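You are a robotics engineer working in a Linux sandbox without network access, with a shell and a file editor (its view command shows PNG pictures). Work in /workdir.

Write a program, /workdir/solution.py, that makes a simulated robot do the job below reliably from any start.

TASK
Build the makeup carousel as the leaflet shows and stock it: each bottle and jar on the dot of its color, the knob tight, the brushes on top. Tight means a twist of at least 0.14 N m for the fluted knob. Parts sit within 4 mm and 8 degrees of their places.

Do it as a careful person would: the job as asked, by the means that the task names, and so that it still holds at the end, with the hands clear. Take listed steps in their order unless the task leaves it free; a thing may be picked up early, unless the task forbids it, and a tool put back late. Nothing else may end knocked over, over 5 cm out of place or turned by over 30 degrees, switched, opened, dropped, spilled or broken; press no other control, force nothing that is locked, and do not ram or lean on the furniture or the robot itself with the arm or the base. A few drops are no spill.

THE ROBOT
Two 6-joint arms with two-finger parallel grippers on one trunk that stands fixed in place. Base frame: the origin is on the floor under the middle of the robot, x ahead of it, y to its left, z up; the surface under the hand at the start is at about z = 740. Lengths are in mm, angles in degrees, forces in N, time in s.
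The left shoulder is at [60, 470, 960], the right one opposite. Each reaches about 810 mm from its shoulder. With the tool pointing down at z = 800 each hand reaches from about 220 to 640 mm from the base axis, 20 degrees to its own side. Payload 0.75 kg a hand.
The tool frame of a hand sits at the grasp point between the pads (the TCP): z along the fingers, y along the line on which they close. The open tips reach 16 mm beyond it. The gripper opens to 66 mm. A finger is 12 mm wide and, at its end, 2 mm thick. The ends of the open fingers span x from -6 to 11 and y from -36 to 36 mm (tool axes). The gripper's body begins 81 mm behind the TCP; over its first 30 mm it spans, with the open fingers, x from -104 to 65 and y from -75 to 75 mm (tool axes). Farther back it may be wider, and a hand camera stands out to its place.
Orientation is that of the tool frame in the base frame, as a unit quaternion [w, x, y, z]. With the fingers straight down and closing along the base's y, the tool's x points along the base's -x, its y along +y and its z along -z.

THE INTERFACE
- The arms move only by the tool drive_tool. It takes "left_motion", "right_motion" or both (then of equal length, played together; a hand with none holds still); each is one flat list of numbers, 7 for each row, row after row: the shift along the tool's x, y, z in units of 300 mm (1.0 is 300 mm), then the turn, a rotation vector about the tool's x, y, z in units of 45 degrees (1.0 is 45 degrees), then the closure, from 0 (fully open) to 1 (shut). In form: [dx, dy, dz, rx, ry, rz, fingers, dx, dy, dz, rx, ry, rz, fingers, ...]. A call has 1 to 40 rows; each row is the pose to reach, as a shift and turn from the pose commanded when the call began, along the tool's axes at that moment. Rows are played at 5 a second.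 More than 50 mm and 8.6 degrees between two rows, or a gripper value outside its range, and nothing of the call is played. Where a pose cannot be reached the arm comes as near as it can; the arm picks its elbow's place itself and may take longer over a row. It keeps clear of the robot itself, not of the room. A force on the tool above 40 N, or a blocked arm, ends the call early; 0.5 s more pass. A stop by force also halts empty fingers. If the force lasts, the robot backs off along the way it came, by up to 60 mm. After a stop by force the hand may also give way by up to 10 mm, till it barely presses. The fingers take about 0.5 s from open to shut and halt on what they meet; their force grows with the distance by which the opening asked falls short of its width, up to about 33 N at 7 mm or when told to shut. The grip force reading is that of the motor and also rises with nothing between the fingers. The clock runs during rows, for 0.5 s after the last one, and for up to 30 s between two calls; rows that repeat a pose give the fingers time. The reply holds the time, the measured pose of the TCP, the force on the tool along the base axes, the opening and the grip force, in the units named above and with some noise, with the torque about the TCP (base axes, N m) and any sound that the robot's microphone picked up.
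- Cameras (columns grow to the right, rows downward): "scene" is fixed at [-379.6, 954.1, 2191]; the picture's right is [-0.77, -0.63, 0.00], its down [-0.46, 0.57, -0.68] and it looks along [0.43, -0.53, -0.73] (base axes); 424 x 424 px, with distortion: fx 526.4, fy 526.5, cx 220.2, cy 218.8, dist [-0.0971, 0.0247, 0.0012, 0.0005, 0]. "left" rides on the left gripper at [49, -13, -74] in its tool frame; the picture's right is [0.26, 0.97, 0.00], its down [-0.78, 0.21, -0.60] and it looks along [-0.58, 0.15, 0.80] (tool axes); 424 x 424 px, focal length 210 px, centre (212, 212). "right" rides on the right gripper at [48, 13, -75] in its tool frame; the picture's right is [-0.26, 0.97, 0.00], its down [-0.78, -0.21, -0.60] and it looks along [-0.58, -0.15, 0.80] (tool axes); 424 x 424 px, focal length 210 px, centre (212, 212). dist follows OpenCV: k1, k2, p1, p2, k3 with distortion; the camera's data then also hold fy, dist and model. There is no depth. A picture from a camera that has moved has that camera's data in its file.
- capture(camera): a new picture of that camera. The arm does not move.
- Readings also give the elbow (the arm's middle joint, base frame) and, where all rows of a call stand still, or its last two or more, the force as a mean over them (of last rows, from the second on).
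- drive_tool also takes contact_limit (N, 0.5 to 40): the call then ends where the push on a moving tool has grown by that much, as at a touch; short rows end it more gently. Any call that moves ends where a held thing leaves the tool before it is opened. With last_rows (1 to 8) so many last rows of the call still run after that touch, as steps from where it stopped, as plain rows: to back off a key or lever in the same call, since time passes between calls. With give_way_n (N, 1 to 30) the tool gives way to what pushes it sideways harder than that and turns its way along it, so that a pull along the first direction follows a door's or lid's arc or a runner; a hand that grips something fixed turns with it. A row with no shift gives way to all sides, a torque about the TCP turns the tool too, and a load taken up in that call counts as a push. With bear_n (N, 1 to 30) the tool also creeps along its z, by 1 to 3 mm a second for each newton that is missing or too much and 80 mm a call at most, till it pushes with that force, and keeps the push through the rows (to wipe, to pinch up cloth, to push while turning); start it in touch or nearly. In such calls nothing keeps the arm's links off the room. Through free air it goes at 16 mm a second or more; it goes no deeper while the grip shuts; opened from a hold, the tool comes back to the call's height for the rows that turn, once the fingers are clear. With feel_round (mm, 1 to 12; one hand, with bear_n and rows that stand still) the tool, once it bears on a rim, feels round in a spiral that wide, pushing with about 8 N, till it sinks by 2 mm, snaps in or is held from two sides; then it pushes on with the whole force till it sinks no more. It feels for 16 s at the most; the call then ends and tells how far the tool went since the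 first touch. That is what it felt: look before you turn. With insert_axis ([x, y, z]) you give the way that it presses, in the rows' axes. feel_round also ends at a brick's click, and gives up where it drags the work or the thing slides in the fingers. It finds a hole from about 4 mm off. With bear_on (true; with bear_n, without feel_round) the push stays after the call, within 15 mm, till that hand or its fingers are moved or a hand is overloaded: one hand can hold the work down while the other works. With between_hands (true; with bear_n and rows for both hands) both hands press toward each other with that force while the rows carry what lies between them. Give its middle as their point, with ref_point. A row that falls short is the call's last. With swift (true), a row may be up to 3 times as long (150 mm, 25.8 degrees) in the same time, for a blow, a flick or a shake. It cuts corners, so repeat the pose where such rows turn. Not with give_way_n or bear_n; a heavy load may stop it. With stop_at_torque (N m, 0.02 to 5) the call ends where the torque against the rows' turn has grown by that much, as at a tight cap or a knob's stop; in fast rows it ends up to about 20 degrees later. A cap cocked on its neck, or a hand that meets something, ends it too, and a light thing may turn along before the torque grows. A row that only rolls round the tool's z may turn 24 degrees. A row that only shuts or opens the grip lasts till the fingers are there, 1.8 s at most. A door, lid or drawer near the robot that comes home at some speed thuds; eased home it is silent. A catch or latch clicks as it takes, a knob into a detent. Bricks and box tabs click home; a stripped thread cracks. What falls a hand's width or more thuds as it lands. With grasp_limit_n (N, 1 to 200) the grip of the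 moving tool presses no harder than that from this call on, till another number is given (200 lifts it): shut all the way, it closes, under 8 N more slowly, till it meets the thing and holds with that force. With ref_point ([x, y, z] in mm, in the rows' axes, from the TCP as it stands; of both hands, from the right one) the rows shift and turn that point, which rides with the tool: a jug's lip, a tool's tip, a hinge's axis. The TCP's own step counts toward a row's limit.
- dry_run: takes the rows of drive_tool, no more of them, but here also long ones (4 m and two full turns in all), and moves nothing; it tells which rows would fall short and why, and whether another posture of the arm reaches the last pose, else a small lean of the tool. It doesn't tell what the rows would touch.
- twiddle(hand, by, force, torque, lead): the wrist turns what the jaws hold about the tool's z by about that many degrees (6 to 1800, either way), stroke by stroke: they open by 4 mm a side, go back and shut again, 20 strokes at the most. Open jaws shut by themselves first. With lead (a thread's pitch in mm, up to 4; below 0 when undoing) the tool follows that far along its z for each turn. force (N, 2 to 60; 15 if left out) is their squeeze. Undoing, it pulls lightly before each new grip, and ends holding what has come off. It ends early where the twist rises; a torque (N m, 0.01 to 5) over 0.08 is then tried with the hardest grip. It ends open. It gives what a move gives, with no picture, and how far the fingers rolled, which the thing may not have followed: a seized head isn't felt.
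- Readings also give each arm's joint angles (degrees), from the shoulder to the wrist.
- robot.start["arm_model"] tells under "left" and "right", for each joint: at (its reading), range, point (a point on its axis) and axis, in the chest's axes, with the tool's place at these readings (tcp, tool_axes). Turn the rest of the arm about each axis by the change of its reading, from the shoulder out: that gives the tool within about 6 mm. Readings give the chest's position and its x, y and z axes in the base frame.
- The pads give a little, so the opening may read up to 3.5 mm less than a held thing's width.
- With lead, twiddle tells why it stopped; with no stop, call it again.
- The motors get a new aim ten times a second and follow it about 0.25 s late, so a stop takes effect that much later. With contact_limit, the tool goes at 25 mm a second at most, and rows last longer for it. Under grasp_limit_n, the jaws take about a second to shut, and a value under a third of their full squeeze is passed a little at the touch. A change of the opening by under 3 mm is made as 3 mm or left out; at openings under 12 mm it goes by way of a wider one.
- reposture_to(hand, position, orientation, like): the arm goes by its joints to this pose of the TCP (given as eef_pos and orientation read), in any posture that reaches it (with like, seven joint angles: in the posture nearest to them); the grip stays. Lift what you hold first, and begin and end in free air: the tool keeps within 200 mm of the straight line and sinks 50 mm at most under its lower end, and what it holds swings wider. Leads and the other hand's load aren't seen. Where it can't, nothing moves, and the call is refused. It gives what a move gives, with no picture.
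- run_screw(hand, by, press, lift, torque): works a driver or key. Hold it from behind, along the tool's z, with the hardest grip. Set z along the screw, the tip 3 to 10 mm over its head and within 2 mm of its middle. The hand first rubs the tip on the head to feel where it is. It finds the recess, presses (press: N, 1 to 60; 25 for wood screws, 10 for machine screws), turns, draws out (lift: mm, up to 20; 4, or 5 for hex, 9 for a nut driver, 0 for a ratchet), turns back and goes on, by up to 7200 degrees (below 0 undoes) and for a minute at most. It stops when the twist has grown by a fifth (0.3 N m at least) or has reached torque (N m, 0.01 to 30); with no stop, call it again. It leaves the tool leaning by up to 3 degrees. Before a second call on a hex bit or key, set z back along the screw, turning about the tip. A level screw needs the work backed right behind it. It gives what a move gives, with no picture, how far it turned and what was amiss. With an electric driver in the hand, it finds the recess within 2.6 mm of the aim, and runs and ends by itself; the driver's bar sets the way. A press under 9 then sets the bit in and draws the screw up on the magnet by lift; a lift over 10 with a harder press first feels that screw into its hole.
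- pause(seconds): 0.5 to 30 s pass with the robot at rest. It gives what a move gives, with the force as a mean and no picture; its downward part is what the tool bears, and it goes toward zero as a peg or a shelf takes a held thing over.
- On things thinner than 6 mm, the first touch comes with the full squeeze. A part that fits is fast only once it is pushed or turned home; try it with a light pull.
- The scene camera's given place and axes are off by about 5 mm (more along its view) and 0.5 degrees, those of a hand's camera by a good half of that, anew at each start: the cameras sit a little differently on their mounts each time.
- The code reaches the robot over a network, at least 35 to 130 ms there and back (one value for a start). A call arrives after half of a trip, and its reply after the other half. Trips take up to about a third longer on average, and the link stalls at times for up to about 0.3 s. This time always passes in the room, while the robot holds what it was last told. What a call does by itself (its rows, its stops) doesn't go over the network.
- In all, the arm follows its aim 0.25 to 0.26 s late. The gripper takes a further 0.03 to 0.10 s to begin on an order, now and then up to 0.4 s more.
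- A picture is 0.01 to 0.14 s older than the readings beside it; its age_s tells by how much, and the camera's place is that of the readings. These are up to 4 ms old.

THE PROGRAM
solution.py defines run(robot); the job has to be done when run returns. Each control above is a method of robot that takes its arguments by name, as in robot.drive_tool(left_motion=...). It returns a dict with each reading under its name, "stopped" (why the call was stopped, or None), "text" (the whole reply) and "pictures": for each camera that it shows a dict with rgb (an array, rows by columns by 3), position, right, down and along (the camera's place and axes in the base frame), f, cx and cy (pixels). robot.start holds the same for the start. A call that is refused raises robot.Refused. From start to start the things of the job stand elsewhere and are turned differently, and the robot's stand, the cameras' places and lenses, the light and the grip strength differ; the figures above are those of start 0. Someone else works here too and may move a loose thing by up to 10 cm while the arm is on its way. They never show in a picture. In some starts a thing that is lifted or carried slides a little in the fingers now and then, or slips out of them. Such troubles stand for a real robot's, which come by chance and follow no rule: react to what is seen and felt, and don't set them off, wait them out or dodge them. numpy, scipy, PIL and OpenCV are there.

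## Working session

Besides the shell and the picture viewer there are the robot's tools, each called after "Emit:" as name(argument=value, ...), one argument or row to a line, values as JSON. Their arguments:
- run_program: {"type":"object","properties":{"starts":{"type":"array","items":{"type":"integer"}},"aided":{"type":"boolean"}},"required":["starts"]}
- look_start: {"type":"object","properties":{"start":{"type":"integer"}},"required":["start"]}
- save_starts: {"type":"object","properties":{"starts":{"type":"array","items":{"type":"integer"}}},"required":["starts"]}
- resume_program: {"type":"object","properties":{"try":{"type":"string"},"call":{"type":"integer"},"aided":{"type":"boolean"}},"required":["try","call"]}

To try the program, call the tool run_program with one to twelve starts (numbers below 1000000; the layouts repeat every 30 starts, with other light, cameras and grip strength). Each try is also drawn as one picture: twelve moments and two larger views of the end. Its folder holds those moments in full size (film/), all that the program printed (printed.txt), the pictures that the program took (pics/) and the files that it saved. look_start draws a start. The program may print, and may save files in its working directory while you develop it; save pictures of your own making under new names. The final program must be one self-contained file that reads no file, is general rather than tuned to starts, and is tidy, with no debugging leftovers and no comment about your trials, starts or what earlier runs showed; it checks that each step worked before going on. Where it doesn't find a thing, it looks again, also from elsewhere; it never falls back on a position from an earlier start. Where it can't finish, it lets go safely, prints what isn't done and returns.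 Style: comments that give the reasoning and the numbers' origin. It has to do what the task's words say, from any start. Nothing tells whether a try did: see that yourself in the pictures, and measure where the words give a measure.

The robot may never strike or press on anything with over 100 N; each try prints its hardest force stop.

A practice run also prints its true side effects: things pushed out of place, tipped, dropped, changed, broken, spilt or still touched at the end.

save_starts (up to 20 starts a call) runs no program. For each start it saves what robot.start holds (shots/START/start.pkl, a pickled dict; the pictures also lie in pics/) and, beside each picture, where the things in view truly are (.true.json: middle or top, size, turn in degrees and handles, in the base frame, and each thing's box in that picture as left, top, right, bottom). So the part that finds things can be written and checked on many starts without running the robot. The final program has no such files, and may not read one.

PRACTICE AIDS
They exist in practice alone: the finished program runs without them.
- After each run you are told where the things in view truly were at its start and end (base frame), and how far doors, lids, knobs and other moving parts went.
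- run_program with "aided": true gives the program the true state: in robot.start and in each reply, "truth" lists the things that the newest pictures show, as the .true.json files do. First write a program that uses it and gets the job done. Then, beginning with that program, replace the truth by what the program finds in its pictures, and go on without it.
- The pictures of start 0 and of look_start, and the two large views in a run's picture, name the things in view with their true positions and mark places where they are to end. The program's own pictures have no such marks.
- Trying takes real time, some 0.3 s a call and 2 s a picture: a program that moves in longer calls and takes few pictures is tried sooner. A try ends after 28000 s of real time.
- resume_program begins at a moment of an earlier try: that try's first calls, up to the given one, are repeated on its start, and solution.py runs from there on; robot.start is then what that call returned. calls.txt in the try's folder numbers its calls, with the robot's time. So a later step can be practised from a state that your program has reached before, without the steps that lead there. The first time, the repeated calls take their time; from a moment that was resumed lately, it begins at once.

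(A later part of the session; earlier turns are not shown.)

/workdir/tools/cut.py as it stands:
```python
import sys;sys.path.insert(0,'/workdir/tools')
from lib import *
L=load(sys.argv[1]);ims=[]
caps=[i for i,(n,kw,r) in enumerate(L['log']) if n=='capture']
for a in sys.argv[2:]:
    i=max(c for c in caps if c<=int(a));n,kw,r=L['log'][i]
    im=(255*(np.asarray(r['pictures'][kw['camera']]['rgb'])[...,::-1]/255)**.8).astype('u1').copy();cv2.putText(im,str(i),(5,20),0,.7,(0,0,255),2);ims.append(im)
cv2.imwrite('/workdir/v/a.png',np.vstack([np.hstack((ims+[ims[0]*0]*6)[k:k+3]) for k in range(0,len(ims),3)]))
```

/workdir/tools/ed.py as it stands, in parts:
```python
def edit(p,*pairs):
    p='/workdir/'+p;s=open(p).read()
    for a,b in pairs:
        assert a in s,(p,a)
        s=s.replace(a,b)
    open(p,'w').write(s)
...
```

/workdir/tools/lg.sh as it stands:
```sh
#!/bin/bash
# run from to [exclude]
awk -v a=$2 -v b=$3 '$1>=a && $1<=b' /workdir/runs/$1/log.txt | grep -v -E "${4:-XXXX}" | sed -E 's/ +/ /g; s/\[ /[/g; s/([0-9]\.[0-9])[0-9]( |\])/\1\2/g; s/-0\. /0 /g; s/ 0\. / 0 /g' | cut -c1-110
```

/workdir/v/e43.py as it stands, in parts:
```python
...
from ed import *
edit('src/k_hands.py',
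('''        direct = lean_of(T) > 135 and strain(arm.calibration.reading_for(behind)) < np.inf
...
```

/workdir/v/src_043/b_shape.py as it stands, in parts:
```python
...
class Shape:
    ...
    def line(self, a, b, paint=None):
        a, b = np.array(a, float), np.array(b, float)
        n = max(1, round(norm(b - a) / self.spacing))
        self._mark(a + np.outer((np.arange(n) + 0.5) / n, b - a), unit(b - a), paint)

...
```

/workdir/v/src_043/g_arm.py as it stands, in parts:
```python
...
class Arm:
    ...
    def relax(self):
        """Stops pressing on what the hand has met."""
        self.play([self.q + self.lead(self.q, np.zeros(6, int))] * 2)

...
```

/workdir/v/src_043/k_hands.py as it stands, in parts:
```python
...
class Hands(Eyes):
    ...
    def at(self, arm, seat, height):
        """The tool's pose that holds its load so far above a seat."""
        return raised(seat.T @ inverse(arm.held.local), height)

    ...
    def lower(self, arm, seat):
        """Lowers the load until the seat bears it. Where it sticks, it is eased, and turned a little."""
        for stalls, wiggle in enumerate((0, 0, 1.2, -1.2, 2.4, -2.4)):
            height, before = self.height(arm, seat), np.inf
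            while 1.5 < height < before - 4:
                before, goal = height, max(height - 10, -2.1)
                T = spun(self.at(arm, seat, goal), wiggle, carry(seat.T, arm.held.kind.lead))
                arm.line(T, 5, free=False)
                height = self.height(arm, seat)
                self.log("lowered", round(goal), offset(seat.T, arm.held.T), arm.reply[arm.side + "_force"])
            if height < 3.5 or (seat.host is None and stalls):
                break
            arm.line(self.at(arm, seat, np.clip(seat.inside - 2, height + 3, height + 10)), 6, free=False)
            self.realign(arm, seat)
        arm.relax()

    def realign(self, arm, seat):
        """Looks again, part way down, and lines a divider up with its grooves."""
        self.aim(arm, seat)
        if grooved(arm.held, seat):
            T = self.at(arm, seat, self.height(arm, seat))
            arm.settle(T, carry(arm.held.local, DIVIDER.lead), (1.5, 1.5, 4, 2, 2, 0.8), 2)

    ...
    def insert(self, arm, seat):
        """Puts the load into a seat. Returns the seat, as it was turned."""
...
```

Emit:
run_program(
  starts=[100,101,102,103,104,105,106,107,108,109],
  aided=true,
)

```text
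start 100: the program ran to its end; ended at 1805 s after 1028 calls; force stops 0; side effects: none; picture: runs/043_start100/film.png
truly, at the start (base frame, mm): carousel foot middle [517.0, 90.0, 766.0], turned -175.0 degrees; glide ring middle [363.0, -23.0, 746.0], turned 119.0 degrees; big turntable middle [456.0, 349.0, 759.0], turned 97.0 degrees; nail lacquer middle [273.0, 182.0, 777.0], turned -114.0 degrees; nail lacquer middle [369.0, -101.0, 777.0], turned 18.0 degrees; balm jar middle [253.0, 58.0, 760.0], turned -140.0 degrees; balm jar middle [410.0, -286.0, 760.0], turned -32.0 degrees; foundation bottle middle [437.0, -187.0, 781.0], turned 179.0 degrees; foundation bottle middle [261.0, -216.0, 781.0], turned -110.0 degrees; perfume bottle middle [363.0, -196.0, 779.0], turned -145.0 degrees; grooved column middle [351.0, 175.0, 801.0], turned -35.0 degrees; divider middle [512.0, -291.0, 794.0], turned 33.0 degrees; divider middle [527.0, -314.0, 794.0], turned -147.0 degrees; divider middle [542.0, -338.0, 794.0], turned 33.0 degrees; divider middle [557.0, -361.0, 794.0], turned -147.0 degrees; top deck middle [620.0, -131.0, 750.0], turned 174.0 degrees
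truly, at the end (base frame, mm): big turntable middle [352.0, -26.0, 785.0], turned -25.0 degrees; nail lacquer middle [355.0, -106.0, 808.0], turned 143.0 degrees; nail lacquer middle [402.0, -89.0, 808.0], turned 6.0 degrees; balm jar middle [415.0, 25.0, 791.0], turned 94.0 degrees; foundation bottle middle [349.0, 56.0, 812.0], turned 157.0 degrees; foundation bottle middle [302.0, 38.0, 812.0], turned 156.0 degrees; perfume bottle middle [280.0, -54.0, 810.0], turned 155.0 degrees; divider middle [297.0, 0.0, 821.0], turned 156.0 degrees; divider middle [377.0, 30.0, 821.0], turned 66.0 degrees; divider middle [326.0, -81.0, 821.0], turned -115.0 degrees; top deck middle [352.0, -26.0, 883.0], turned 157.0 degrees; kabuki brush middle [396.0, -7.0, 914.0], turned -165.0 degrees; kabuki brush middle [333.0, 20.0, 914.0], turned 38.0 degrees; kabuki brush middle [370.0, -71.0, 914.0], turned 13.0 degrees; kabuki brush middle [307.0, -44.0, 914.0], turned 123.0 degrees; fluted knob middle [352.0, -26.0, 897.0], turned -18.0 degrees
1028 The carousel is built and stocked.

start 101: the program ran to its end; ended at 1873 s after 1054 calls; force stops 0; side effects: none; picture: runs/043_start101/film.png
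truly, at the start (base frame, mm): carousel foot middle [465.0, 92.0, 766.0], turned 1.0 degrees; glide ring middle [325.0, 12.0, 746.0], turned -89.0 degrees; big turntable middle [447.0, 436.0, 759.0], turned -2.0 degrees; nail lacquer middle [383.0, -132.0, 777.0], turned -101.0 degrees; nail lacquer middle [296.0, -333.0, 777.0], turned 22.0 degrees; balm jar middle [394.0, 235.0, 760.0], turned 18.0 degrees; balm jar middle [399.0, -200.0, 760.0], turned -50.0 degrees; foundation bottle middle [290.0, -225.0, 781.0], turned 56.0 degrees; foundation bottle middle [312.0, 201.0, 781.0], turned 48.0 degrees; perfume bottle middle [424.0, -344.0, 779.0], turned -175.0 degrees; grooved column middle [326.0, 277.0, 801.0], turned -81.0 degrees; divider middle [556.0, -232.0, 794.0], turned -21.0 degrees; divider middle [546.0, -258.0, 794.0], turned 159.0 degrees; divider middle [536.0, -284.0, 794.0], turned -21.0 degrees; divider middle [526.0, -310.0, 794.0], turned 159.0 degrees; top deck middle [522.0, -101.0, 750.0], turned -81.0 degrees
truly, at the end (base frame, mm): big turntable middle [310.0, 4.0, 785.0], turned 157.0 degrees; nail lacquer middle [306.0, 85.0, 808.0], turned -142.0 degrees; nail lacquer middle [257.0, 66.0, 808.0], turned 53.0 degrees; balm jar middle [229.0, -1.0, 791.0], turned -79.0 degrees; balm jar middle [248.0, -48.0, 791.0], turned 70.0 degrees; foundation bottle middle [314.0, -76.0, 812.0], turned 156.0 degrees; perfume bottle middle [382.0, 34.0, 810.0], turned 157.0 degrees; divider middle [334.0, 60.0, 821.0], turned 68.0 degrees; divider middle [285.0, -52.0, 821.0], turned -113.0 degrees; divider middle [253.0, 29.0, 821.0], turned 157.0 degrees; top deck middle [310.0, 4.0, 883.0], turned -28.0 degrees; kabuki brush middle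 [324.0, -42.0, 914.0], turned -133.0 degrees; kabuki brush middle [263.0, -9.0, 914.0], turned 68.0 degrees; kabuki brush middle [356.0, 18.0, 914.0], turned -45.0 degrees; kabuki brush middle [296.0, 50.0, 914.0], turned -130.0 degrees; fluted knob middle [310.0, 4.0, 897.0], turned -92.0 degrees
166 Try 1 with the turntable: the turntable is not where it was.
289 Try 1 with the purple lacquer: the purple lacquer slipped out of the fingers.
1054 The carousel is built and stocked.

start 102: the program ran to its end; ended at 1692 s after 974 calls; force stops 0; side effects: none; picture: runs/043_start102/film.png
truly, at the start (base frame, mm): carousel foot middle [418.0, 81.0, 766.0], turned -77.0 degrees; glide ring middle [241.0, -57.0, 746.0], turned 91.0 degrees; big turntable middle [473.0, 314.0, 759.0], turned -91.0 degrees; nail lacquer middle [335.0, -270.0, 777.0], turned -92.0 degrees; nail lacquer middle [379.0, -110.0, 777.0], turned 126.0 degrees; balm jar middle [340.0, -200.0, 760.0], turned -35.0 degrees; balm jar middle [344.0, -403.0, 760.0], turned -79.0 degrees; foundation bottle middle [460.0, -389.0, 781.0], turned 40.0 degrees; foundation bottle middle [463.0, -65.0, 781.0], turned -151.0 degrees; perfume bottle middle [406.0, -487.0, 779.0], turned -91.0 degrees; grooved column middle [272.0, 49.0, 801.0], turned -74.0 degrees; divider middle [578.0, -319.0, 794.0], turned 28.0 degrees; divider middle [591.0, -344.0, 794.0], turned -152.0 degrees; divider middle [604.0, -368.0, 794.0], turned 28.0 degrees; divider middle [617.0, -393.0, 794.0], turned -152.0 degrees; top deck middle [603.0, -155.0, 750.0], turned 166.0 degrees
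truly, at the end (base frame, mm): big turntable middle [321.0, -12.0, 785.0], turned 65.0 degrees; nail lacquer middle [386.0, 38.0, 808.0], turned 40.0 degrees; balm jar middle [320.0, 70.0, 791.0], turned 70.0 degrees; balm jar middle [272.0, 52.0, 791.0], turned -88.0 degrees; foundation bottle middle [240.0, -14.0, 812.0], turned 67.0 degrees; foundation bottle middle [258.0, -62.0, 812.0], turned -116.0 degrees; perfume bottle middle [349.0, -86.0, 810.0], turned -115.0 degrees; divider middle [295.0, -68.0, 821.0], turned -115.0 degrees; divider middle [347.0, 42.0, 821.0], turned 65.0 degrees; divider middle [266.0, 14.0, 821.0], turned 155.0 degrees; top deck middle [321.0, -12.0, 883.0], turned -119.0 degrees; kabuki brush middle [368.0, 1.0, 914.0], turned 165.0 degrees; kabuki brush middle [307.0, 35.0, 914.0], turned 140.0 degrees; kabuki brush middle [275.0, -26.0, 914.0], turned 70.0 degrees; kabuki brush middle [335.0, -58.0, 914.0], turned 0.0 degrees; fluted knob middle [321.0, -12.0, 897.0], turned -82.0 degrees
73 Try 1 with the glide ring: the glide ring is not where it was.
974 The carousel is built and stocked.

start 103: the program ran to its end; ended at 1764 s after 1022 calls; force stops 0; side effects: none; picture: runs/043_start103/film.png
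truly, at the start (base frame, mm): carousel foot middle [449.0, 133.0, 766.0], turned -83.0 degrees; glide ring middle [334.0, -60.0, 746.0], turned 169.0 degrees; big turntable middle [446.0, 420.0, 759.0], turned -70.0 degrees; nail lacquer middle [250.0, 78.0, 777.0], turned -159.0 degrees; nail lacquer middle [270.0, -253.0, 777.0], turned -65.0 degrees; balm jar middle [633.0, 98.0, 760.0], turned -68.0 degrees; balm jar middle [379.0, -140.0, 760.0], turned -100.0 degrees; foundation bottle middle [398.0, -311.0, 781.0], turned -172.0 degrees; foundation bottle middle [309.0, 65.0, 781.0], turned 124.0 degrees; perfume bottle middle [401.0, -205.0, 779.0], turned -60.0 degrees; grooved column middle [254.0, 271.0, 801.0], turned -81.0 degrees; divider middle [572.0, -234.0, 794.0], turned -18.0 degrees; divider middle [564.0, -261.0, 794.0], turned 162.0 degrees; divider middle [555.0, -288.0, 794.0], turned -18.0 degrees; divider middle [546.0, -314.0, 794.0], turned 162.0 degrees; top deck middle [537.0, -80.0, 750.0], turned -33.0 degrees
truly, at the end (base frame, mm): big turntable middle [333.0, -48.0, 785.0], turned 158.0 degrees; nail lacquer middle [327.0, 32.0, 808.0], turned 86.0 degrees; nail lacquer middle [280.0, 12.0, 808.0], turned -170.0 degrees; balm jar middle [253.0, -55.0, 791.0], turned -153.0 degrees; balm jar middle [273.0, -102.0, 791.0], turned 34.0 degrees; foundation bottle middle [340.0, -128.0, 812.0], turned -22.0 degrees; perfume bottle middle [405.0, -16.0, 810.0], turned -23.0 degrees; grooved column middle [333.0, -48.0, 832.0], turned -24.0 degrees; divider middle [356.0, 9.0, 821.0], turned 68.0 degrees; divider middle [310.0, -105.0, 821.0], turned -112.0 degrees; divider middle [276.0, -25.0, 821.0], turned 158.0 degrees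; top deck middle [333.0, -48.0, 883.0], turned -117.0 degrees; kabuki brush middle [318.0, -1.0, 914.0], turned -80.0 degrees; kabuki brush middle [287.0, -63.0, 914.0], turned 100.0 degrees; kabuki brush middle [380.0, -33.0, 914.0], turned -19.0 degrees; kabuki brush middle [349.0, -95.0, 914.0], turned -170.0 degrees
429 Try 1 with the column: the column is not where it was.
1022 The carousel is built and stocked.

start 104: the program ran to its end; ended at 2014 s after 1178 calls; force stops 0; side effects: none; picture: runs/043_start104/film.png
truly, at the start (base frame, mm): carousel foot middle [499.0, 75.0, 766.0], turned -90.0 degrees; glide ring middle [326.0, -133.0, 746.0], turned -25.0 degrees; big turntable middle [463.0, 308.0, 759.0], turned 180.0 degrees; nail lacquer middle [291.0, -57.0, 777.0], turned -76.0 degrees; nail lacquer middle [561.0, -400.0, 777.0], turned 132.0 degrees; balm jar middle [642.0, 75.0, 760.0], turned 108.0 degrees; balm jar middle [405.0, -262.0, 760.0], turned 99.0 degrees; foundation bottle middle [331.0, -380.0, 781.0], turned 163.0 degrees; foundation bottle middle [308.0, 44.0, 781.0], turned 161.0 degrees; perfume bottle middle [313.0, -281.0, 779.0], turned 172.0 degrees; grooved column middle [417.0, 485.0, 801.0], turned -7.0 degrees; divider middle [545.0, -253.0, 794.0], turned 1.0 degrees; divider middle [545.0, -281.0, 794.0], turned -179.0 degrees; divider middle [546.0, -309.0, 794.0], turned 1.0 degrees; divider middle [546.0, -337.0, 794.0], turned -179.0 degrees; top deck middle [584.0, -115.0, 750.0], turned 145.0 degrees
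truly, at the end (base frame, mm): big turntable middle [334.0, -37.0, 785.0], turned -105.0 degrees; nail lacquer middle [255.0, -54.0, 808.0], turned -150.0 degrees; nail lacquer middle [281.0, -98.0, 808.0], turned 42.0 degrees; balm jar middle [351.0, -116.0, 791.0], turned 83.0 degrees; foundation bottle middle [388.0, 25.0, 812.0], turned 75.0 degrees; perfume bottle middle [294.0, 30.0, 810.0], turned 75.0 degrees; divider middle [350.0, 23.0, 821.0], turned 76.0 degrees; divider middle [319.0, -95.0, 821.0], turned -104.0 degrees; divider middle [275.0, -21.0, 821.0], turned 166.0 degrees; top deck middle [334.0, -36.0, 883.0], turned -107.0 degrees; kabuki brush middle [378.0, -13.0, 914.0], turned 54.0 degrees; kabuki brush middle [292.0, -59.0, 914.0], turned -152.0 degrees; kabuki brush middle [312.0, 7.0, 914.0], turned -12.0 degrees; kabuki brush middle [357.0, -79.0, 914.0], turned -63.0 degrees; fluted knob middle [334.0, -36.0, 897.0], turned -54.0 degrees; divider holder middle [545.0, -295.0, 750.0], turned 1.0 degrees
537 Try 1 with the column: the column sticks.
592 Try 2 with the column: the column sticks.
1178 The carousel is built and stocked.

start 105: the program ran to its end; ended at 1899 s after 1070 calls; force stops 0; side effects: none; picture: runs/043_start105/film.png
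truly, at the start (base frame, mm): carousel foot middle [498.0, 78.0, 766.0], turned -93.0 degrees; glide ring middle [565.0, -169.0, 746.0], turned 25.0 degrees; big turntable middle [448.0, 323.0, 759.0], turned -72.0 degrees; nail lacquer middle [290.0, -178.0, 777.0], turned -43.0 degrees; nail lacquer middle [415.0, -428.0, 777.0], turned -47.0 degrees; balm jar middle [415.0, -494.0, 760.0], turned -20.0 degrees; balm jar middle [331.0, -331.0, 760.0], turned 26.0 degrees; foundation bottle middle [328.0, -402.0, 781.0], turned 44.0 degrees; foundation bottle middle [395.0, -350.0, 781.0], turned 36.0 degrees; perfume bottle middle [316.0, 90.0, 779.0], turned 156.0 degrees; grooved column middle [275.0, 164.0, 801.0], turned -67.0 degrees; divider middle [608.0, -299.0, 794.0], turned -18.0 degrees; divider middle [600.0, -325.0, 794.0], turned 162.0 degrees; divider middle [591.0, -352.0, 794.0], turned -18.0 degrees; divider middle [583.0, -379.0, 794.0], turned 162.0 degrees; top deck middle [431.0, -159.0, 750.0], turned 96.0 degrees
truly, at the end (base frame, mm): big turntable middle [308.0, 8.0, 785.0], turned -23.0 degrees; nail lacquer middle [313.0, -72.0, 808.0], turned -89.0 degrees; nail lacquer middle [361.0, -54.0, 808.0], turned -83.0 degrees; foundation bottle middle [304.0, 89.0, 812.0], turned 157.0 degrees; foundation bottle middle [256.0, 70.0, 812.0], turned -22.0 degrees; perfume bottle middle [237.0, -22.0, 810.0], turned -22.0 degrees; divider middle [365.0, -17.0, 821.0], turned -23.0 degrees; divider middle [284.0, -48.0, 821.0], turned -113.0 degrees; divider middle [252.0, 33.0, 821.0], turned 157.0 degrees; top deck middle [308.0, 9.0, 883.0], turned 155.0 degrees; kabuki brush middle [292.0, 55.0, 914.0], turned 84.0 degrees;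 kabuki brush middle [263.0, -7.0, 914.0], turned 19.0 degrees; kabuki brush middle [355.0, 25.0, 914.0], turned 52.0 degrees; kabuki brush middle [325.0, -37.0, 914.0], turned 154.0 degrees; fluted knob middle [308.0, 8.0, 897.0], turned 138.0 degrees
127 Try 1 with the glide ring: the glide ring slipped out of the fingers.
1070 The carousel is built and stocked.

start 106: the program ran to its end; ended at 1961 s after 1084 calls; force stops 0; side effects: none; picture: runs/043_start106/film.png
truly, at the start (base frame, mm): carousel foot middle [495.0, 176.0, 766.0], turned -86.0 degrees; glide ring middle [385.0, -61.0, 746.0], turned -95.0 degrees; big turntable middle [450.0, 412.0, 759.0], turned -163.0 degrees; nail lacquer middle [386.0, -238.0, 777.0], turned 141.0 degrees; nail lacquer middle [381.0, -171.0, 777.0], turned -21.0 degrees; balm jar middle [327.0, 123.0, 760.0], turned -56.0 degrees; balm jar middle [463.0, -68.0, 760.0], turned 125.0 degrees; foundation bottle middle [263.0, 102.0, 781.0], turned 62.0 degrees; foundation bottle middle [446.0, -155.0, 781.0], turned 104.0 degrees; perfume bottle middle [385.0, -366.0, 779.0], turned -44.0 degrees; grooved column middle [353.0, 202.0, 801.0], turned 179.0 degrees; divider middle [534.0, -252.0, 794.0], turned -34.0 degrees; divider middle [519.0, -275.0, 794.0], turned 146.0 degrees; divider middle [503.0, -298.0, 794.0], turned -34.0 degrees; divider middle [488.0, -321.0, 794.0], turned 146.0 degrees; top deck middle [629.0, -20.0, 750.0], turned -130.0 degrees
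truly, at the end (base frame, mm): big turntable middle [361.0, -13.0, 785.0], turned 65.0 degrees; nail lacquer middle [425.0, 37.0, 808.0], turned -86.0 degrees; balm jar middle [359.0, 68.0, 791.0], turned -32.0 degrees; balm jar middle [311.0, 51.0, 791.0], turned 166.0 degrees; foundation bottle middle [280.0, -15.0, 812.0], turned 67.0 degrees; foundation bottle middle [297.0, -63.0, 812.0], turned 155.0 degrees; divider middle [387.0, 41.0, 821.0], turned 65.0 degrees; divider middle [306.0, 13.0, 821.0], turned 155.0 degrees; divider middle [335.0, -68.0, 821.0], turned -115.0 degrees; top deck middle [361.0, -13.0, 883.0], turned -30.0 degrees; kabuki brush middle [314.0, -26.0, 914.0], turned 130.0 degrees; kabuki brush middle [349.0, 33.0, 914.0], turned -112.0 degrees; kabuki brush middle [408.0, -1.0, 914.0], turned -81.0 degrees; kabuki brush middle [374.0, -60.0, 914.0], turned -83.0 degrees; fluted knob middle [361.0, -13.0, 897.0], turned -100.0 degrees; divider holder middle [511.0, -286.0, 750.0], turned -34.0 degrees
718 Try 1 with the knob: the knob slipped out of the fingers.
1084 The carousel is built and stocked.

start 107: the program ran to its end; ended at 1732 s after 964 calls; force stops 0; side effects: none; picture: runs/043_start107/film.png
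truly, at the start (base frame, mm): carousel foot middle [396.0, 140.0, 766.0], turned -90.0 degrees; glide ring middle [218.0, 62.0, 746.0], turned -37.0 degrees; big turntable middle [404.0, 535.0, 759.0], turned -92.0 degrees; nail lacquer middle [290.0, -18.0, 777.0], turned -6.0 degrees; nail lacquer middle [463.0, -379.0, 777.0], turned -112.0 degrees; balm jar middle [226.0, -202.0, 760.0], turned 91.0 degrees; balm jar middle [203.0, -333.0, 760.0], turned -45.0 degrees; foundation bottle middle [260.0, -106.0, 781.0], turned -138.0 degrees; foundation bottle middle [297.0, 253.0, 781.0], turned 155.0 degrees; perfume bottle middle [364.0, -366.0, 779.0], turned -112.0 degrees; grooved column middle [205.0, 214.0, 801.0], turned 87.0 degrees; divider middle [448.0, -201.0, 794.0], turned 4.0 degrees; divider middle [450.0, -229.0, 794.0], turned -176.0 degrees; divider middle [452.0, -257.0, 794.0], turned 4.0 degrees; divider middle [454.0, -285.0, 794.0], turned -176.0 degrees; top deck middle [483.0, -57.0, 750.0], turned 131.0 degrees
truly, at the end (base frame, mm): big turntable middle [328.0, -23.0, 785.0], turned -110.0 degrees; nail lacquer middle [248.0, -34.0, 808.0], turned -105.0 degrees; nail lacquer middle [269.0, -79.0, 808.0], turned -179.0 degrees; balm jar middle [338.0, -104.0, 791.0], turned 84.0 degrees; foundation bottle middle [387.0, 32.0, 812.0], turned 70.0 degrees; perfume bottle middle [294.0, 46.0, 810.0], turned -109.0 degrees; divider middle [307.0, -81.0, 821.0], turned -110.0 degrees; divider middle [349.0, 34.0, 821.0], turned 71.0 degrees; divider middle [272.0, -3.0, 821.0], turned 160.0 degrees; top deck middle [329.0, -23.0, 883.0], turned -112.0 degrees; kabuki brush middle [284.0, -42.0, 914.0], turned 77.0 degrees; kabuki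 brush middle [348.0, -68.0, 914.0], turned -174.0 degrees; kabuki brush middle [310.0, 22.0, 914.0], turned -134.0 degrees; kabuki brush middle [373.0, -3.0, 914.0], turned -171.0 degrees; fluted knob middle [328.0, -23.0, 897.0], turned -153.0 degrees; divider holder middle [450.0, -243.0, 750.0], turned 4.0 degrees
964 The carousel is built and stocked.

start 108: the program ran to its end; ended at 1662 s after 945 calls; force stops 0; side effects: none; picture: runs/043_start108/film.png
truly, at the start (base frame, mm): carousel foot middle [491.0, 50.0, 766.0], turned -93.0 degrees; glide ring middle [422.0, -166.0, 746.0], turned 29.0 degrees; big turntable middle [475.0, 293.0, 759.0], turned -159.0 degrees; nail lacquer middle [565.0, -441.0, 777.0], turned 13.0 degrees; nail lacquer middle [625.0, -389.0, 777.0], turned -2.0 degrees; balm jar middle [478.0, -83.0, 760.0], turned 156.0 degrees; balm jar middle [311.0, 2.0, 760.0], turned 153.0 degrees; foundation bottle middle [394.0, -269.0, 781.0], turned 35.0 degrees; foundation bottle middle [306.0, -259.0, 781.0], turned 132.0 degrees; perfume bottle middle [612.0, -306.0, 779.0], turned -158.0 degrees; grooved column middle [267.0, 158.0, 801.0], turned 174.0 degrees; divider middle [491.0, -303.0, 794.0], turned 0.0 degrees; divider middle [491.0, -331.0, 794.0], turned 180.0 degrees; divider middle [491.0, -359.0, 794.0], turned 0.0 degrees; divider middle [491.0, -387.0, 794.0], turned 180.0 degrees; top deck middle [622.0, -162.0, 750.0], turned 52.0 degrees
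truly, at the end (base frame, mm): big turntable middle [342.0, -14.0, 785.0], turned -111.0 degrees; nail lacquer middle [262.0, -23.0, 808.0], turned -11.0 degrees; nail lacquer middle [282.0, -69.0, 808.0], turned -70.0 degrees; balm jar middle [350.0, -95.0, 791.0], turned -125.0 degrees; foundation bottle middle [423.0, -7.0, 812.0], turned 159.0 degrees; foundation bottle middle [402.0, 40.0, 812.0], turned -111.0 degrees; perfume bottle middle [310.0, 56.0, 810.0], turned -111.0 degrees; divider middle [364.0, 44.0, 821.0], turned 69.0 degrees; divider middle [320.0, -71.0, 821.0], turned -111.0 degrees; divider middle [286.0, 6.0, 821.0], turned 159.0 degrees; top deck middle [343.0, -15.0, 883.0], turned 160.0 degrees; kabuki brush middle [387.0, 6.0, 914.0], turned 122.0 degrees; kabuki brush middle [299.0, -36.0, 914.0], turned -67.0 degrees; kabuki brush middle [364.0, -59.0, 914.0], turned 82.0 degrees; kabuki brush middle [323.0, 29.0, 914.0], turned 52.0 degrees; fluted knob middle [342.0, -15.0, 897.0], turned 180.0 degrees
945 The carousel is built and stocked.

start 109: the program ran to its end; ended at 1710 s after 996 calls; force stops 0; side effects: none; picture: runs/043_start109/film.png
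truly, at the start (base frame, mm): carousel foot middle [538.0, 103.0, 766.0], turned -65.0 degrees; glide ring middle [318.0, -80.0, 746.0], turned -74.0 degrees; big turntable middle [516.0, 377.0, 759.0], turned -75.0 degrees; nail lacquer middle [335.0, -412.0, 777.0], turned 112.0 degrees; nail lacquer middle [397.0, -163.0, 777.0], turned -99.0 degrees; balm jar middle [359.0, 61.0, 760.0], turned 71.0 degrees; balm jar middle [302.0, -177.0, 760.0], turned -115.0 degrees; foundation bottle middle [355.0, -296.0, 781.0], turned -9.0 degrees; foundation bottle middle [383.0, 171.0, 781.0], turned 133.0 degrees; perfume bottle middle [500.0, -341.0, 779.0], turned -10.0 degrees; grooved column middle [311.0, 304.0, 801.0], turned 18.0 degrees; divider middle [634.0, -277.0, 794.0], turned -19.0 degrees; divider middle [625.0, -304.0, 794.0], turned 161.0 degrees; divider middle [617.0, -330.0, 794.0], turned -19.0 degrees; divider middle [608.0, -357.0, 794.0], turned 161.0 degrees; top deck middle [605.0, -115.0, 750.0], turned 86.0 degrees
truly, at the end (base frame, mm): big turntable middle [322.0, -15.0, 785.0], turned 72.0 degrees; balm jar middle [311.0, 66.0, 791.0], turned 116.0 degrees; balm jar middle [265.0, 43.0, 791.0], turned -138.0 degrees; foundation bottle middle [242.0, -26.0, 812.0], turned -18.0 degrees; foundation bottle middle [265.0, -71.0, 812.0], turned 71.0 degrees; perfume bottle middle [358.0, -84.0, 810.0], turned 70.0 degrees; divider middle [341.0, 43.0, 821.0], turned 72.0 degrees; divider middle [264.0, 5.0, 821.0], turned 162.0 degrees; divider middle [381.0, -34.0, 821.0], turned -18.0 degrees; divider middle [303.0, -74.0, 821.0], turned -108.0 degrees; top deck middle [322.0, -15.0, 883.0], turned 72.0 degrees; kabuki brush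 middle [366.0, 6.0, 914.0], turned -47.0 degrees; kabuki brush middle [279.0, -37.0, 914.0], turned 96.0 degrees; kabuki brush middle [344.0, -58.0, 914.0], turned -50.0 degrees; kabuki brush middle [300.0, 28.0, 914.0], turned 6.0 degrees; fluted knob middle [322.0, -15.0, 897.0], turned 70.0 degrees
996 The carousel is built and stocked.
```

```bash
cd /workdir; grep -h "SAY Try" runs/043_*/log.txt | cut -d' ' -f3- ; tools/lg.sh 043_start104 490 650 "spot|rocked" | head -90
```

```text
Try 1 with the turntable: the turntable is not where it was.
Try 1 with the purple lacquer: the purple lacquer slipped out of the fingers.
Try 1 with the glide ring: the glide ring is not where it was.
Try 1 with the column: the column is not where it was.
Try 1 with the brown foundation: the brown foundation slipped out of the fingers.
Try 1 with the yellow jar: the yellow jar does not sit right.
Try 1 with the brown foundation: the brown foundation slipped out of the fingers.
Try 1 with the column: the column sticks.
Try 2 with the column: the column sticks.
Try 1 with the glide ring: the glide ring slipped out of the fingers.
Try 1 with the knob: the knob slipped out of the fingers.
491 held left [0.1 -0.1 -0.1 0.0 0.9 -0.0] 0.8 0.41
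491 lie [-0.0 -1.5 -1.9 -1.1 -0.8 -1.0] 0.3 [-6.9, 8.4, -1.2]
494 after [-0.5 -0.0 0.5 -0.0 0.5 -1.4 ] 0.7 0.65
494 MARK brown foundation1 851 80 248
494 plan column left 0.3 20
503 grip 45.2 [-0.7 -0.9 -0.0 0.1 -0.0 -0.0]
507 held left [-0.4 0.0 0.6 0.0 0.2 0.1] 0.8 0.31
510 held left [-0.1 -0.0 0.2 0.0 -0.0 0.1 ] 0.8 0.31
510 lie [0 0.2 21.4 -0.8 -0.3 -0.5] 0.6 [1.3, -1.4, 2.9]
511 lowered 12 [-0.2 -0.1 11.3 0 -0.0 -0.3] [0.3, -0.9, 3.4]
512 lowered 1 [0.4 -0.2 3.9 -0.0 -0.2 -0.1] [3.4, -3.3, 6.0]
513 lowered -2 [0.6 -0.2 3.9 0.0 -0.2 -0.0] [-4.5, 7.9, 8.3]
515 held left [-0.0 0.0 -0.0 0.0 0.6 -0.0] 0.8 0.31
516 lowered 3 [-0.2 0.2 3.8 -0.2 0.1 -0.1] [0.5, 1.0, 5.4]
517 lowered -2 [2. 0.7 3.5 -0.1 -0.4 0.0] [1.7, 0.2, 11.2]
519 held left [-0.1 0.0 -0.0 0.0 1.3 -0.0] 0.8 0.31
520 lowered 3 [0.2 0.0 3.7 0.0 -0.0 0.9] [9.4, -14.0, -2.4]
521 lowered -2 [2.2 0.4 3.5 0.0 -0.6 1.2] [-0.5, 2.0, 9.3]
523 held left [-0.0 -0.0 -0.0 0.0 1.4 -0.0] 0.8 0.31
524 lowered 3 [-0.4 -0.3 3.8 0.0 -0.0 -0.9] [-0.4, 0.3, 4.5]
525 lowered -2 [2.1 0.6 3.6 -0.1 -0.7 -0.7 ] [-9.5, 13.3, 5.4]
527 held left [0.0 0.0 -0.1 -0.0 1.1 -0.1] 0.8 0.31
528 lowered 3 [0.1 0.4 4.3 -0.1 -0.2 2.3 ] [7.3, -11.3, -2.9]
529 lowered -2 [1.6 0.7 3.6 0.1 -0.4 2.5] [-5.8, 7.6, 7.5]
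531 held left [-0.0 0.0 -0.1 0.0 0.9 -0.0] 0.8 0.31
532 lowered 5 [-0.2 -0.4 5.8 -0.2 -0.1 -2.2] [0.4, 0.9, 2.9]
533 lowered -2 [0.3 -0.1 3.7 -0.1 -0.2 -2.2] [-5.8, 7.6, 8.8]
535 held left [-0.2 0.0 0.0 0.0 0.6 0.0] 0.8 0.31
537 held left [-0.1 -0.0 0.1 0.1 0.8 0.0] 0.8 0.31
537 lie [-1.4 0.6 12.8 -0.7 1.6 0.4] 0.8 [-0.4, -0.3, 1.6]
537 SAY Try 1 with the column: the column sticks.
538 MARK trouble4 978 83 248
541 held left [0.0 0.0 -0.2 -0.1 -0.3 -0.1] 0.8 0.31
543 lowered -2 [3.8 -0.9 4.5 -0.0 -0.6 -0.4] [-1.5, 2.2, 10.8]
545 held left [-0.0 0.0 0.0 -0.1 1.1 -0.0] 0.8 0.31
546 lowered -2 [3.0 -1.9 4.5 -0.0 -0.5 -0.2] [-0.4, 0.7, 9.5]
552 plan column left 0.3 20
559 grip 45.2 [-0.6 0.4 0.1 -0.2 -0.1 0.0]
562 held left [0.0 0.1 0.0 0.0 0.0 0.0] 0.7 0.31
565 held left [0.0 0.0 -0.0 -0.0 -0.2 -0.0] 0.8 0.31
565 lie [0.3 0.3 22.6 -0.1 -0.5 -0.1] 0.3 [0.9, -1.9, 3.4]
566 lowered 13 [0.0 0.2 12. 0.1 0.1 -0.0] [1.1, -2.4, 2.7]
567 lowered 2 [1.8 0.7 5.4 0.0 -0.3 0.2] [-0.6, 2.4, 6.2]
568 lowered -2 [2.0 0.8 5.3 0.0 -0.4 0.2] [-2.2, 4.7, 12.7]
570 held left [0.3 -0.0 0.4 -0.0 0.5 0.0] 0.7 0.31
571 lowered 5 [0.5 0.3 5.1 -0.1 -0.0 0.1] [3.5, -5.9, 9.4]
572 lowered -2 [1.9 0.8 5.0 0 -0.6 0.3] [2.7, -1.6, 14.7]
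574 held left [-0.0 -0.0 0.1 0.0 0.9 0.0] 0.7 0.31
575 lowered 4 [0.3 -0.0 4.7 -0.0 0.1 1.0] [8.7, -13.0, -1.6]
576 lowered -2 [1.8 0.3 4.7 -0.1 -0.5 1.2] [0.9, -0.7, 13.3]
578 held left [-0.0 0.0 0.0 0.0 0.9 -0.0] 0.7 0.31
579 lowered 4 [0.6 0.4 4.8 -0.1 0.0 -0.8] [2.8, -1.7, 8.1]
580 lowered -2 [1.6 0.6 4.8 -0.2 -0.3 -0.5 ] [-1.4, 3.7, 11.9]
582 held left [-0.0 0.0 -0.1 -0.0 0.7 -0.1] 0.8 0.31
583 lowered 3 [0.6 -0.2 5.6 -0.1 0.0 1.9] [7.3, -12.6, -3.0]
584 lowered -2 [1.4 0.6 4.8 -0.0 -0.1 2.5] [-0.7, 2.9, 11.1]
586 held left [-0.0 -0.0 -0.0 0.0 0.3 0.0] 0.8 0.31
587 lowered 5 [-0.5 -0.1 5.1 -0.4 -0.0 -1.8] [-7.0, 10.7, 3.8]
588 lowered -2 [0.4 0.1 5.0 -0.3 -0.1 -1.8] [-2.8, 6.6, 10.4]
590 held left [-0.5 0.0 -0.2 0.0 0.9 -0.1] 0.8 0.31
592 held left [-0.0 -0.0 0 0. 0.0 0.0] 0.7 0.31
592 lie [-0.3 0.2 11.5 -0.2 0.9 0.6] 0.4 [-6.5, 10.8, 0.1]
592 SAY Try 2 with the column: the column sticks.
593 MARK trouble5 1126 86 248
596 held left [0.0 0.0 -0.0 -0.0 0.0 -0.1] 0.8 0.31
598 lowered -2 [4.2 -2.1 5.9 -0.1 -0.9 -0.3] [-4.9, 3.8, 11.9]
600 held left [0.0 -0.0 -0.2 -0.1 0.9 -0.0] 0.8 0.31
601 lowered 0 [2.6 -2.0 6.1 -0.0 -0.5 -0.5] [1.4, -1.7, 10.9]
607 plan column left 0.3 20
616 grip 45.6 [0.5 0.0 0.7 -0.4 -0.6 0.2 ]
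619 held left [-0.3 0.0 -0.8 0.5 0.5 0.0] 0.8 0.31
625 held left [0.0 0.0 -0.1 -0.0 -0.1 -0.0] 0.8 0.31
625 lie [-0.1 0.0 23.0 -0.4 -0.5 0.1 ] 0.5 [0.6, -1.0, 4.0]
626 lowered 13 [-0.8 -0.4 13.8 0.1 0.4 -0.2] [-0.5, -0.4, 3.3]
627 lowered 4 [-0.1 -0.9 5.1 -0.3 -0.0 0.0] [-0.2, -1.7, 2.2]
628 lowered -2 [-0.4 -0.4 0.7 0 -0.0 0.1] [1.3, -0.5, 7.3]
630 held left [0 0.0 -0.0 -0.0 0.0 -0.0] 0.8 0.31
630 lie [0.1 0.1 0.2 -0.0 -0.5 0.0] 0.6 [0.5, -0.8, 0.7]
633 after [0.0 0.2 0.6 0.2 0.0 0.2] 0.8 0.35
633 MARK column1 1194 88 248
633 plan divider right 2.9 20
646 grip 2.7 [-0.2 -0.0 0.1 0.2 0.2 -0.1]
```

View /workdir/runs/043_start104/film.png

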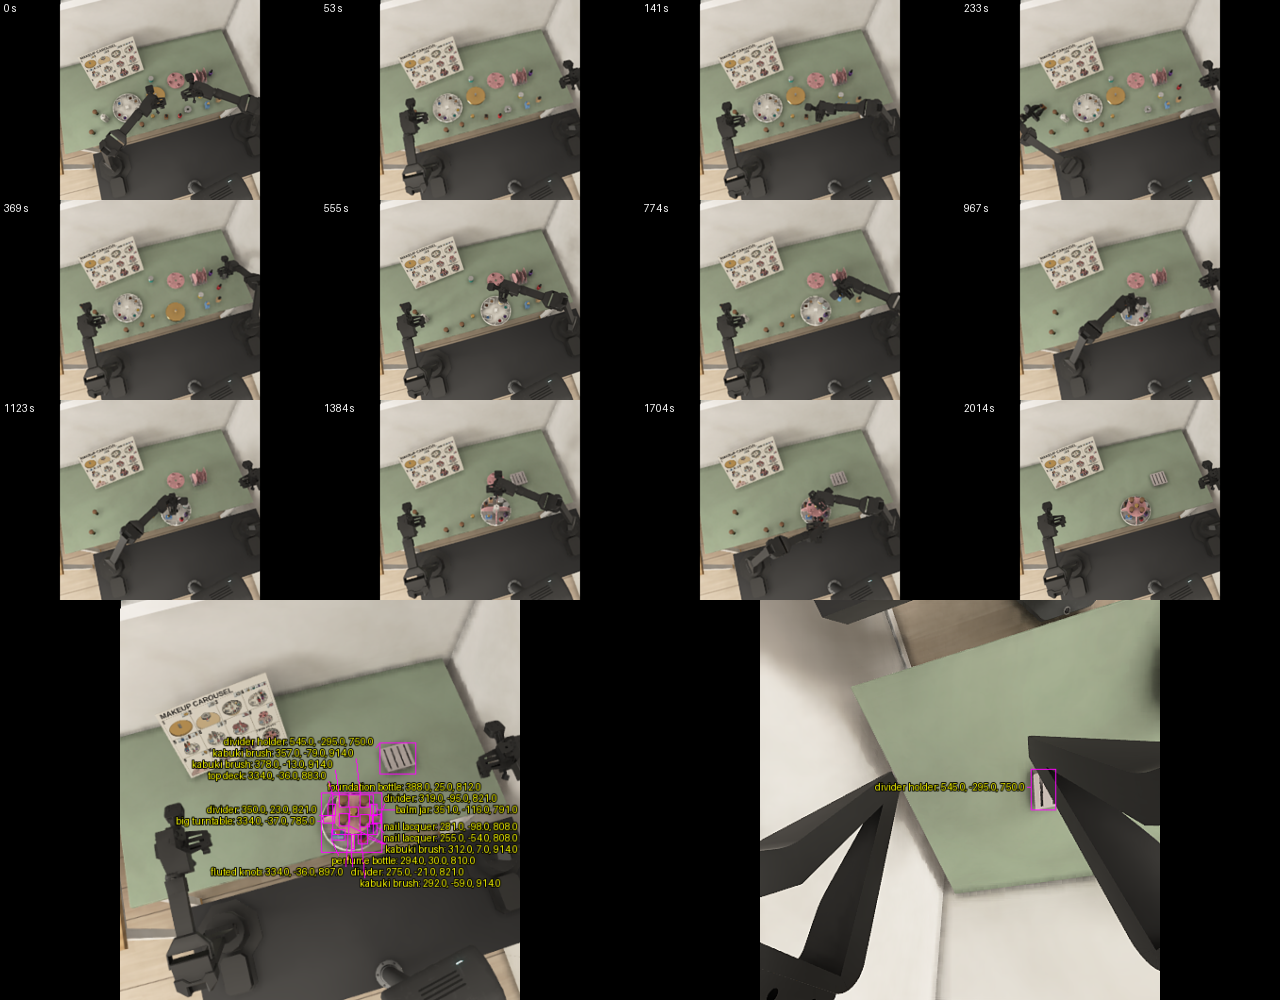

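```bash
cd /workdir; python3 - <<'E'
import sys;sys.path.insert(0,'tools')
from ed import *
edit('src/k_hands.py',
("""        for stalls, wiggle in enumerate((0, 0, 1.2, -1.2, 2.4, -2.4)):
            height, before = self.height(arm, seat), np.inf
""","""        for stalls, wiggle in enumerate((0, 0, 1.2, -1.2, 2.4, -2.4, 0)):
            if stalls:
                stuck = self.height(arm, seat)
                arm.line(self.at(arm, seat, np.clip(seat.inside - 2, stuck + 3, stuck + 10)), 6, free=False)
                self.realign(arm, seat)
            height, before = self.height(arm, seat), np.inf
"""),
("""                break
            arm.line(self.at(arm, seat, np.clip(seat.inside - 2, height + 3, height + 10)), 6, free=False)
            self.realign(arm, seat)
        arm.relax()
""","""                break
        arm.relax()
"""))
E
grep -n "SAY Try" runs/043_start104/log.txt; tools/lg.sh 043_start104 205 330 "spot|rocked" | head -70
```

```text
12:79 SAY Try 1 with the brown foundation: the brown foundation slipped out of the fingers.
106:274 SAY Try 1 with the yellow jar: the yellow jar does not sit right.
222:466 SAY Try 1 with the brown foundation: the brown foundation slipped out of the fingers.
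278:537 SAY Try 1 with the column: the column sticks.
322:592 SAY Try 2 with the column: the column sticks.
206 grip 23.6 [-0.6 0.3 1.0 -0.0 -0.0 0.0]
211 held left [-0.2 0.1 -0.7 -0.0 0.1 0 ] 0.8 0.21
216 held left [0.0 0.0 -0.1 0.0 0.1 0.0] 0.8 0.21
216 lie [0.6 2.1 22.3 0.2 -0.0 -0.3] 0.0 [-1.7, 4.1, 7.9]
218 held left [0. -0.0 -0.0 -0.0 0.0 0 ] 0.8 0.21
218 lie [0.0 0.0 12.6 -0.2 -0.4 0.2] 0.0 [-1.9, 4.4, 0.3]
219 lowered 3 [-0.8 -0.1 4.0 -0.0 0.1 0.3] [-1.9, 3.3, 1.4]
220 lowered -2 [-0.0 0.5 0 -0.1 -0.0 0 ] [-6.0, 13.3, 3.1]
222 held left [0. 0.0 -0.0 0.0 -0.0 0.0] 0.8 0.21
222 lie [0.2 0.5 0.6 -0.1 0.0 -0.0] 0.0 [-1.5, 2.9, -1.0]
225 after [0.1 0.4 -0.1 0.0 0.1 0.0] 0.9 0.42
225 MARK turntable1 472 56 248
231 gauge left [(np.float64(-0.3), 0.96), (np.float64(-0.0), 0.94)]
240 gauge right [(np.float64(-0.0), 0.92), (np.float64(-0.0), 0.94)]
240 dots [0.2 -0.7 -0.3 -0.7 0.0 -0.5 0.4 0.7 -0.6 1.0 0.2 -0.8 -0.2 0.4 -0.2 0.3 -0.1 -0.4 0.4 -0.1 -0.9]
240 order 1.36
240 order 1.05
240 order 0.93
240 plan yellow jar right 0.5 0
248 grip 39.5 [0.5 0.4 0.2 -0.0 0.2 -0.0]
252 held right [0.1 0.2 -0.3 0.2 -0.5 -0.0] 0.9 0.48
258 held right [0.1 -0.0 -0.1 0.1 -0.0 0.0] 0.8 0.4
258 lie [0.1 -0.9 3.6 -0.0 -0.2 -0.5] 0.3 [0.6, 1.8, 2.3]
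259 lowered -2 [-1.5 -0.4 -0.4 0.1 0.2 0.1] [0.8, 1.9, 6.7]
261 held right [0.2 -0.1 -0.2 0.1 0.6 0.0] 0.8 0.33
261 lie [-0.6 -1.1 1.3 1.3 -0.3 -1.0] 1.8 [-0.9, -0.6, 2.3]
264 after [-3.2 3.3 7.3 9.9 -0.4 0.2] 0.8 0.57
269 after [2.1 1.6 12.8 -0.3 6.1 -1.0] 0.8 0.56
272 after [4.6 -0.5 11.3 7.7 -6.8 -1.1] 0.8 0.57
274 after [3.5 3.7 7.8 8.4 0.5 0.6] 0.8 0.59
274 SAY Try 1 with the yellow jar: the yellow jar does not sit right.
275 MARK trouble2 545 63 248
275 plan yellow jar right 0.4 0
284 grip 39.5 [-1.2 -0.7 1.6 -0.0 -0.2 0.1]
288 held right [0.4 0.3 0 0.2 -0.9 0.1] 0.6 0.48
288 slid? [-4.1 0.1 9.1 -0.3 7.6 0.0] 0.9 0.51
291 held right [-0.0 -0.0 0.0 -0.0 0.0 0.0] 0.9 0.51
295 held right [0.0 0.0 -0.0 0.0 -0.2 -0.0] 0.9 0.46
295 lie [0.6 -0.3 4.6 0.0 -0.6 -0.5] 0.4 [-3.1, -2.7, 2.5]
296 lowered -2 [-1.6 -0.1 0.0 0.0 0.0 -0.0] [-0.3, -2.1, 5.2]
298 held right [0.0 0.0 -0.1 0.0 0.2 -0.1 ] 0.9 0.39
298 lie [-0.7 -1.6 0.9 -0.3 -0.2 -1.9] 0.4 [-5.6, -6.7, 0.5]
301 after [-0.5 -1.1 1.2 0.5 -0.2 0.0] 0.7 0.51
301 MARK yellow jar1 589 67 248
301 plan teal jar left 3.2 44
313 grip 39.5 [0.1 -0.0 -0.2 0.0 0.0 0.6]
316 held left [-0.5 0.3 -0.1 0.0 2.1 -0.0] 0.6 0.53
316 slid? [-0.3 -0.0 -2.8 -25.2 -1.2 -26.1] 0.9 0.52
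320 held left [-0.1 -0.0 -0.0 0.0 -0.2 -0.1] 0.9 0.39
320 lie [-0.0 -0.5 6.2 -0.6 -0.0 -0.2] 0.2 [-4.6, 10.8, 3.5]
321 lowered -2 [-0.4 -1.0 0.3 -0.2 -0.0 -0.2] [-3.7, 8.1, 3.1]
323 held left [-0.0 0.1 0.0 0 -0.0 0.0] 0.9 0.36
323 lie [0.0 -0.3 0.3 -0.5 -0.1 -0.4] 0.3 [-3.3, 4.3, 0.8]
326 after [2.1 0.4 -0.9 1.2 1.5 0.0] 0.8 0.54
326 MARK teal jar1 630 71 248
326 plan purple lacquer right 0.0 0
```

```bash
cd /workdir; python3 tools/cut.py 043_start104 258 261 264 269 272 301; grep -h "SAY Try" runs/039_*/log.txt runs/043_*/log.txt | sed -E 's/.*: //' | sort | uniq -c | sort -rn
```

```text
      8 the deck is not where it was.
      2 there was no way to move the perfume.
      2 the yellow jar is not where it was.
      2 the column sticks.
      2 the brown foundation slipped out of the fingers.
      1 the yellow jar does not sit right.
      1 the turntable slipped out of the fingers.
      1 the turntable is not where it was.
      1 the purple lacquer slipped out of the fingers.
      1 the perfume slipped out of the fingers.
      1 the knob slipped out of the fingers.
      1 the glide ring slipped out of the fingers.
      1 the glide ring is not where it was.
      1 the divider sticks.
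      1 the deck slipped out of the fingers.
      1 the column is not where it was.
```

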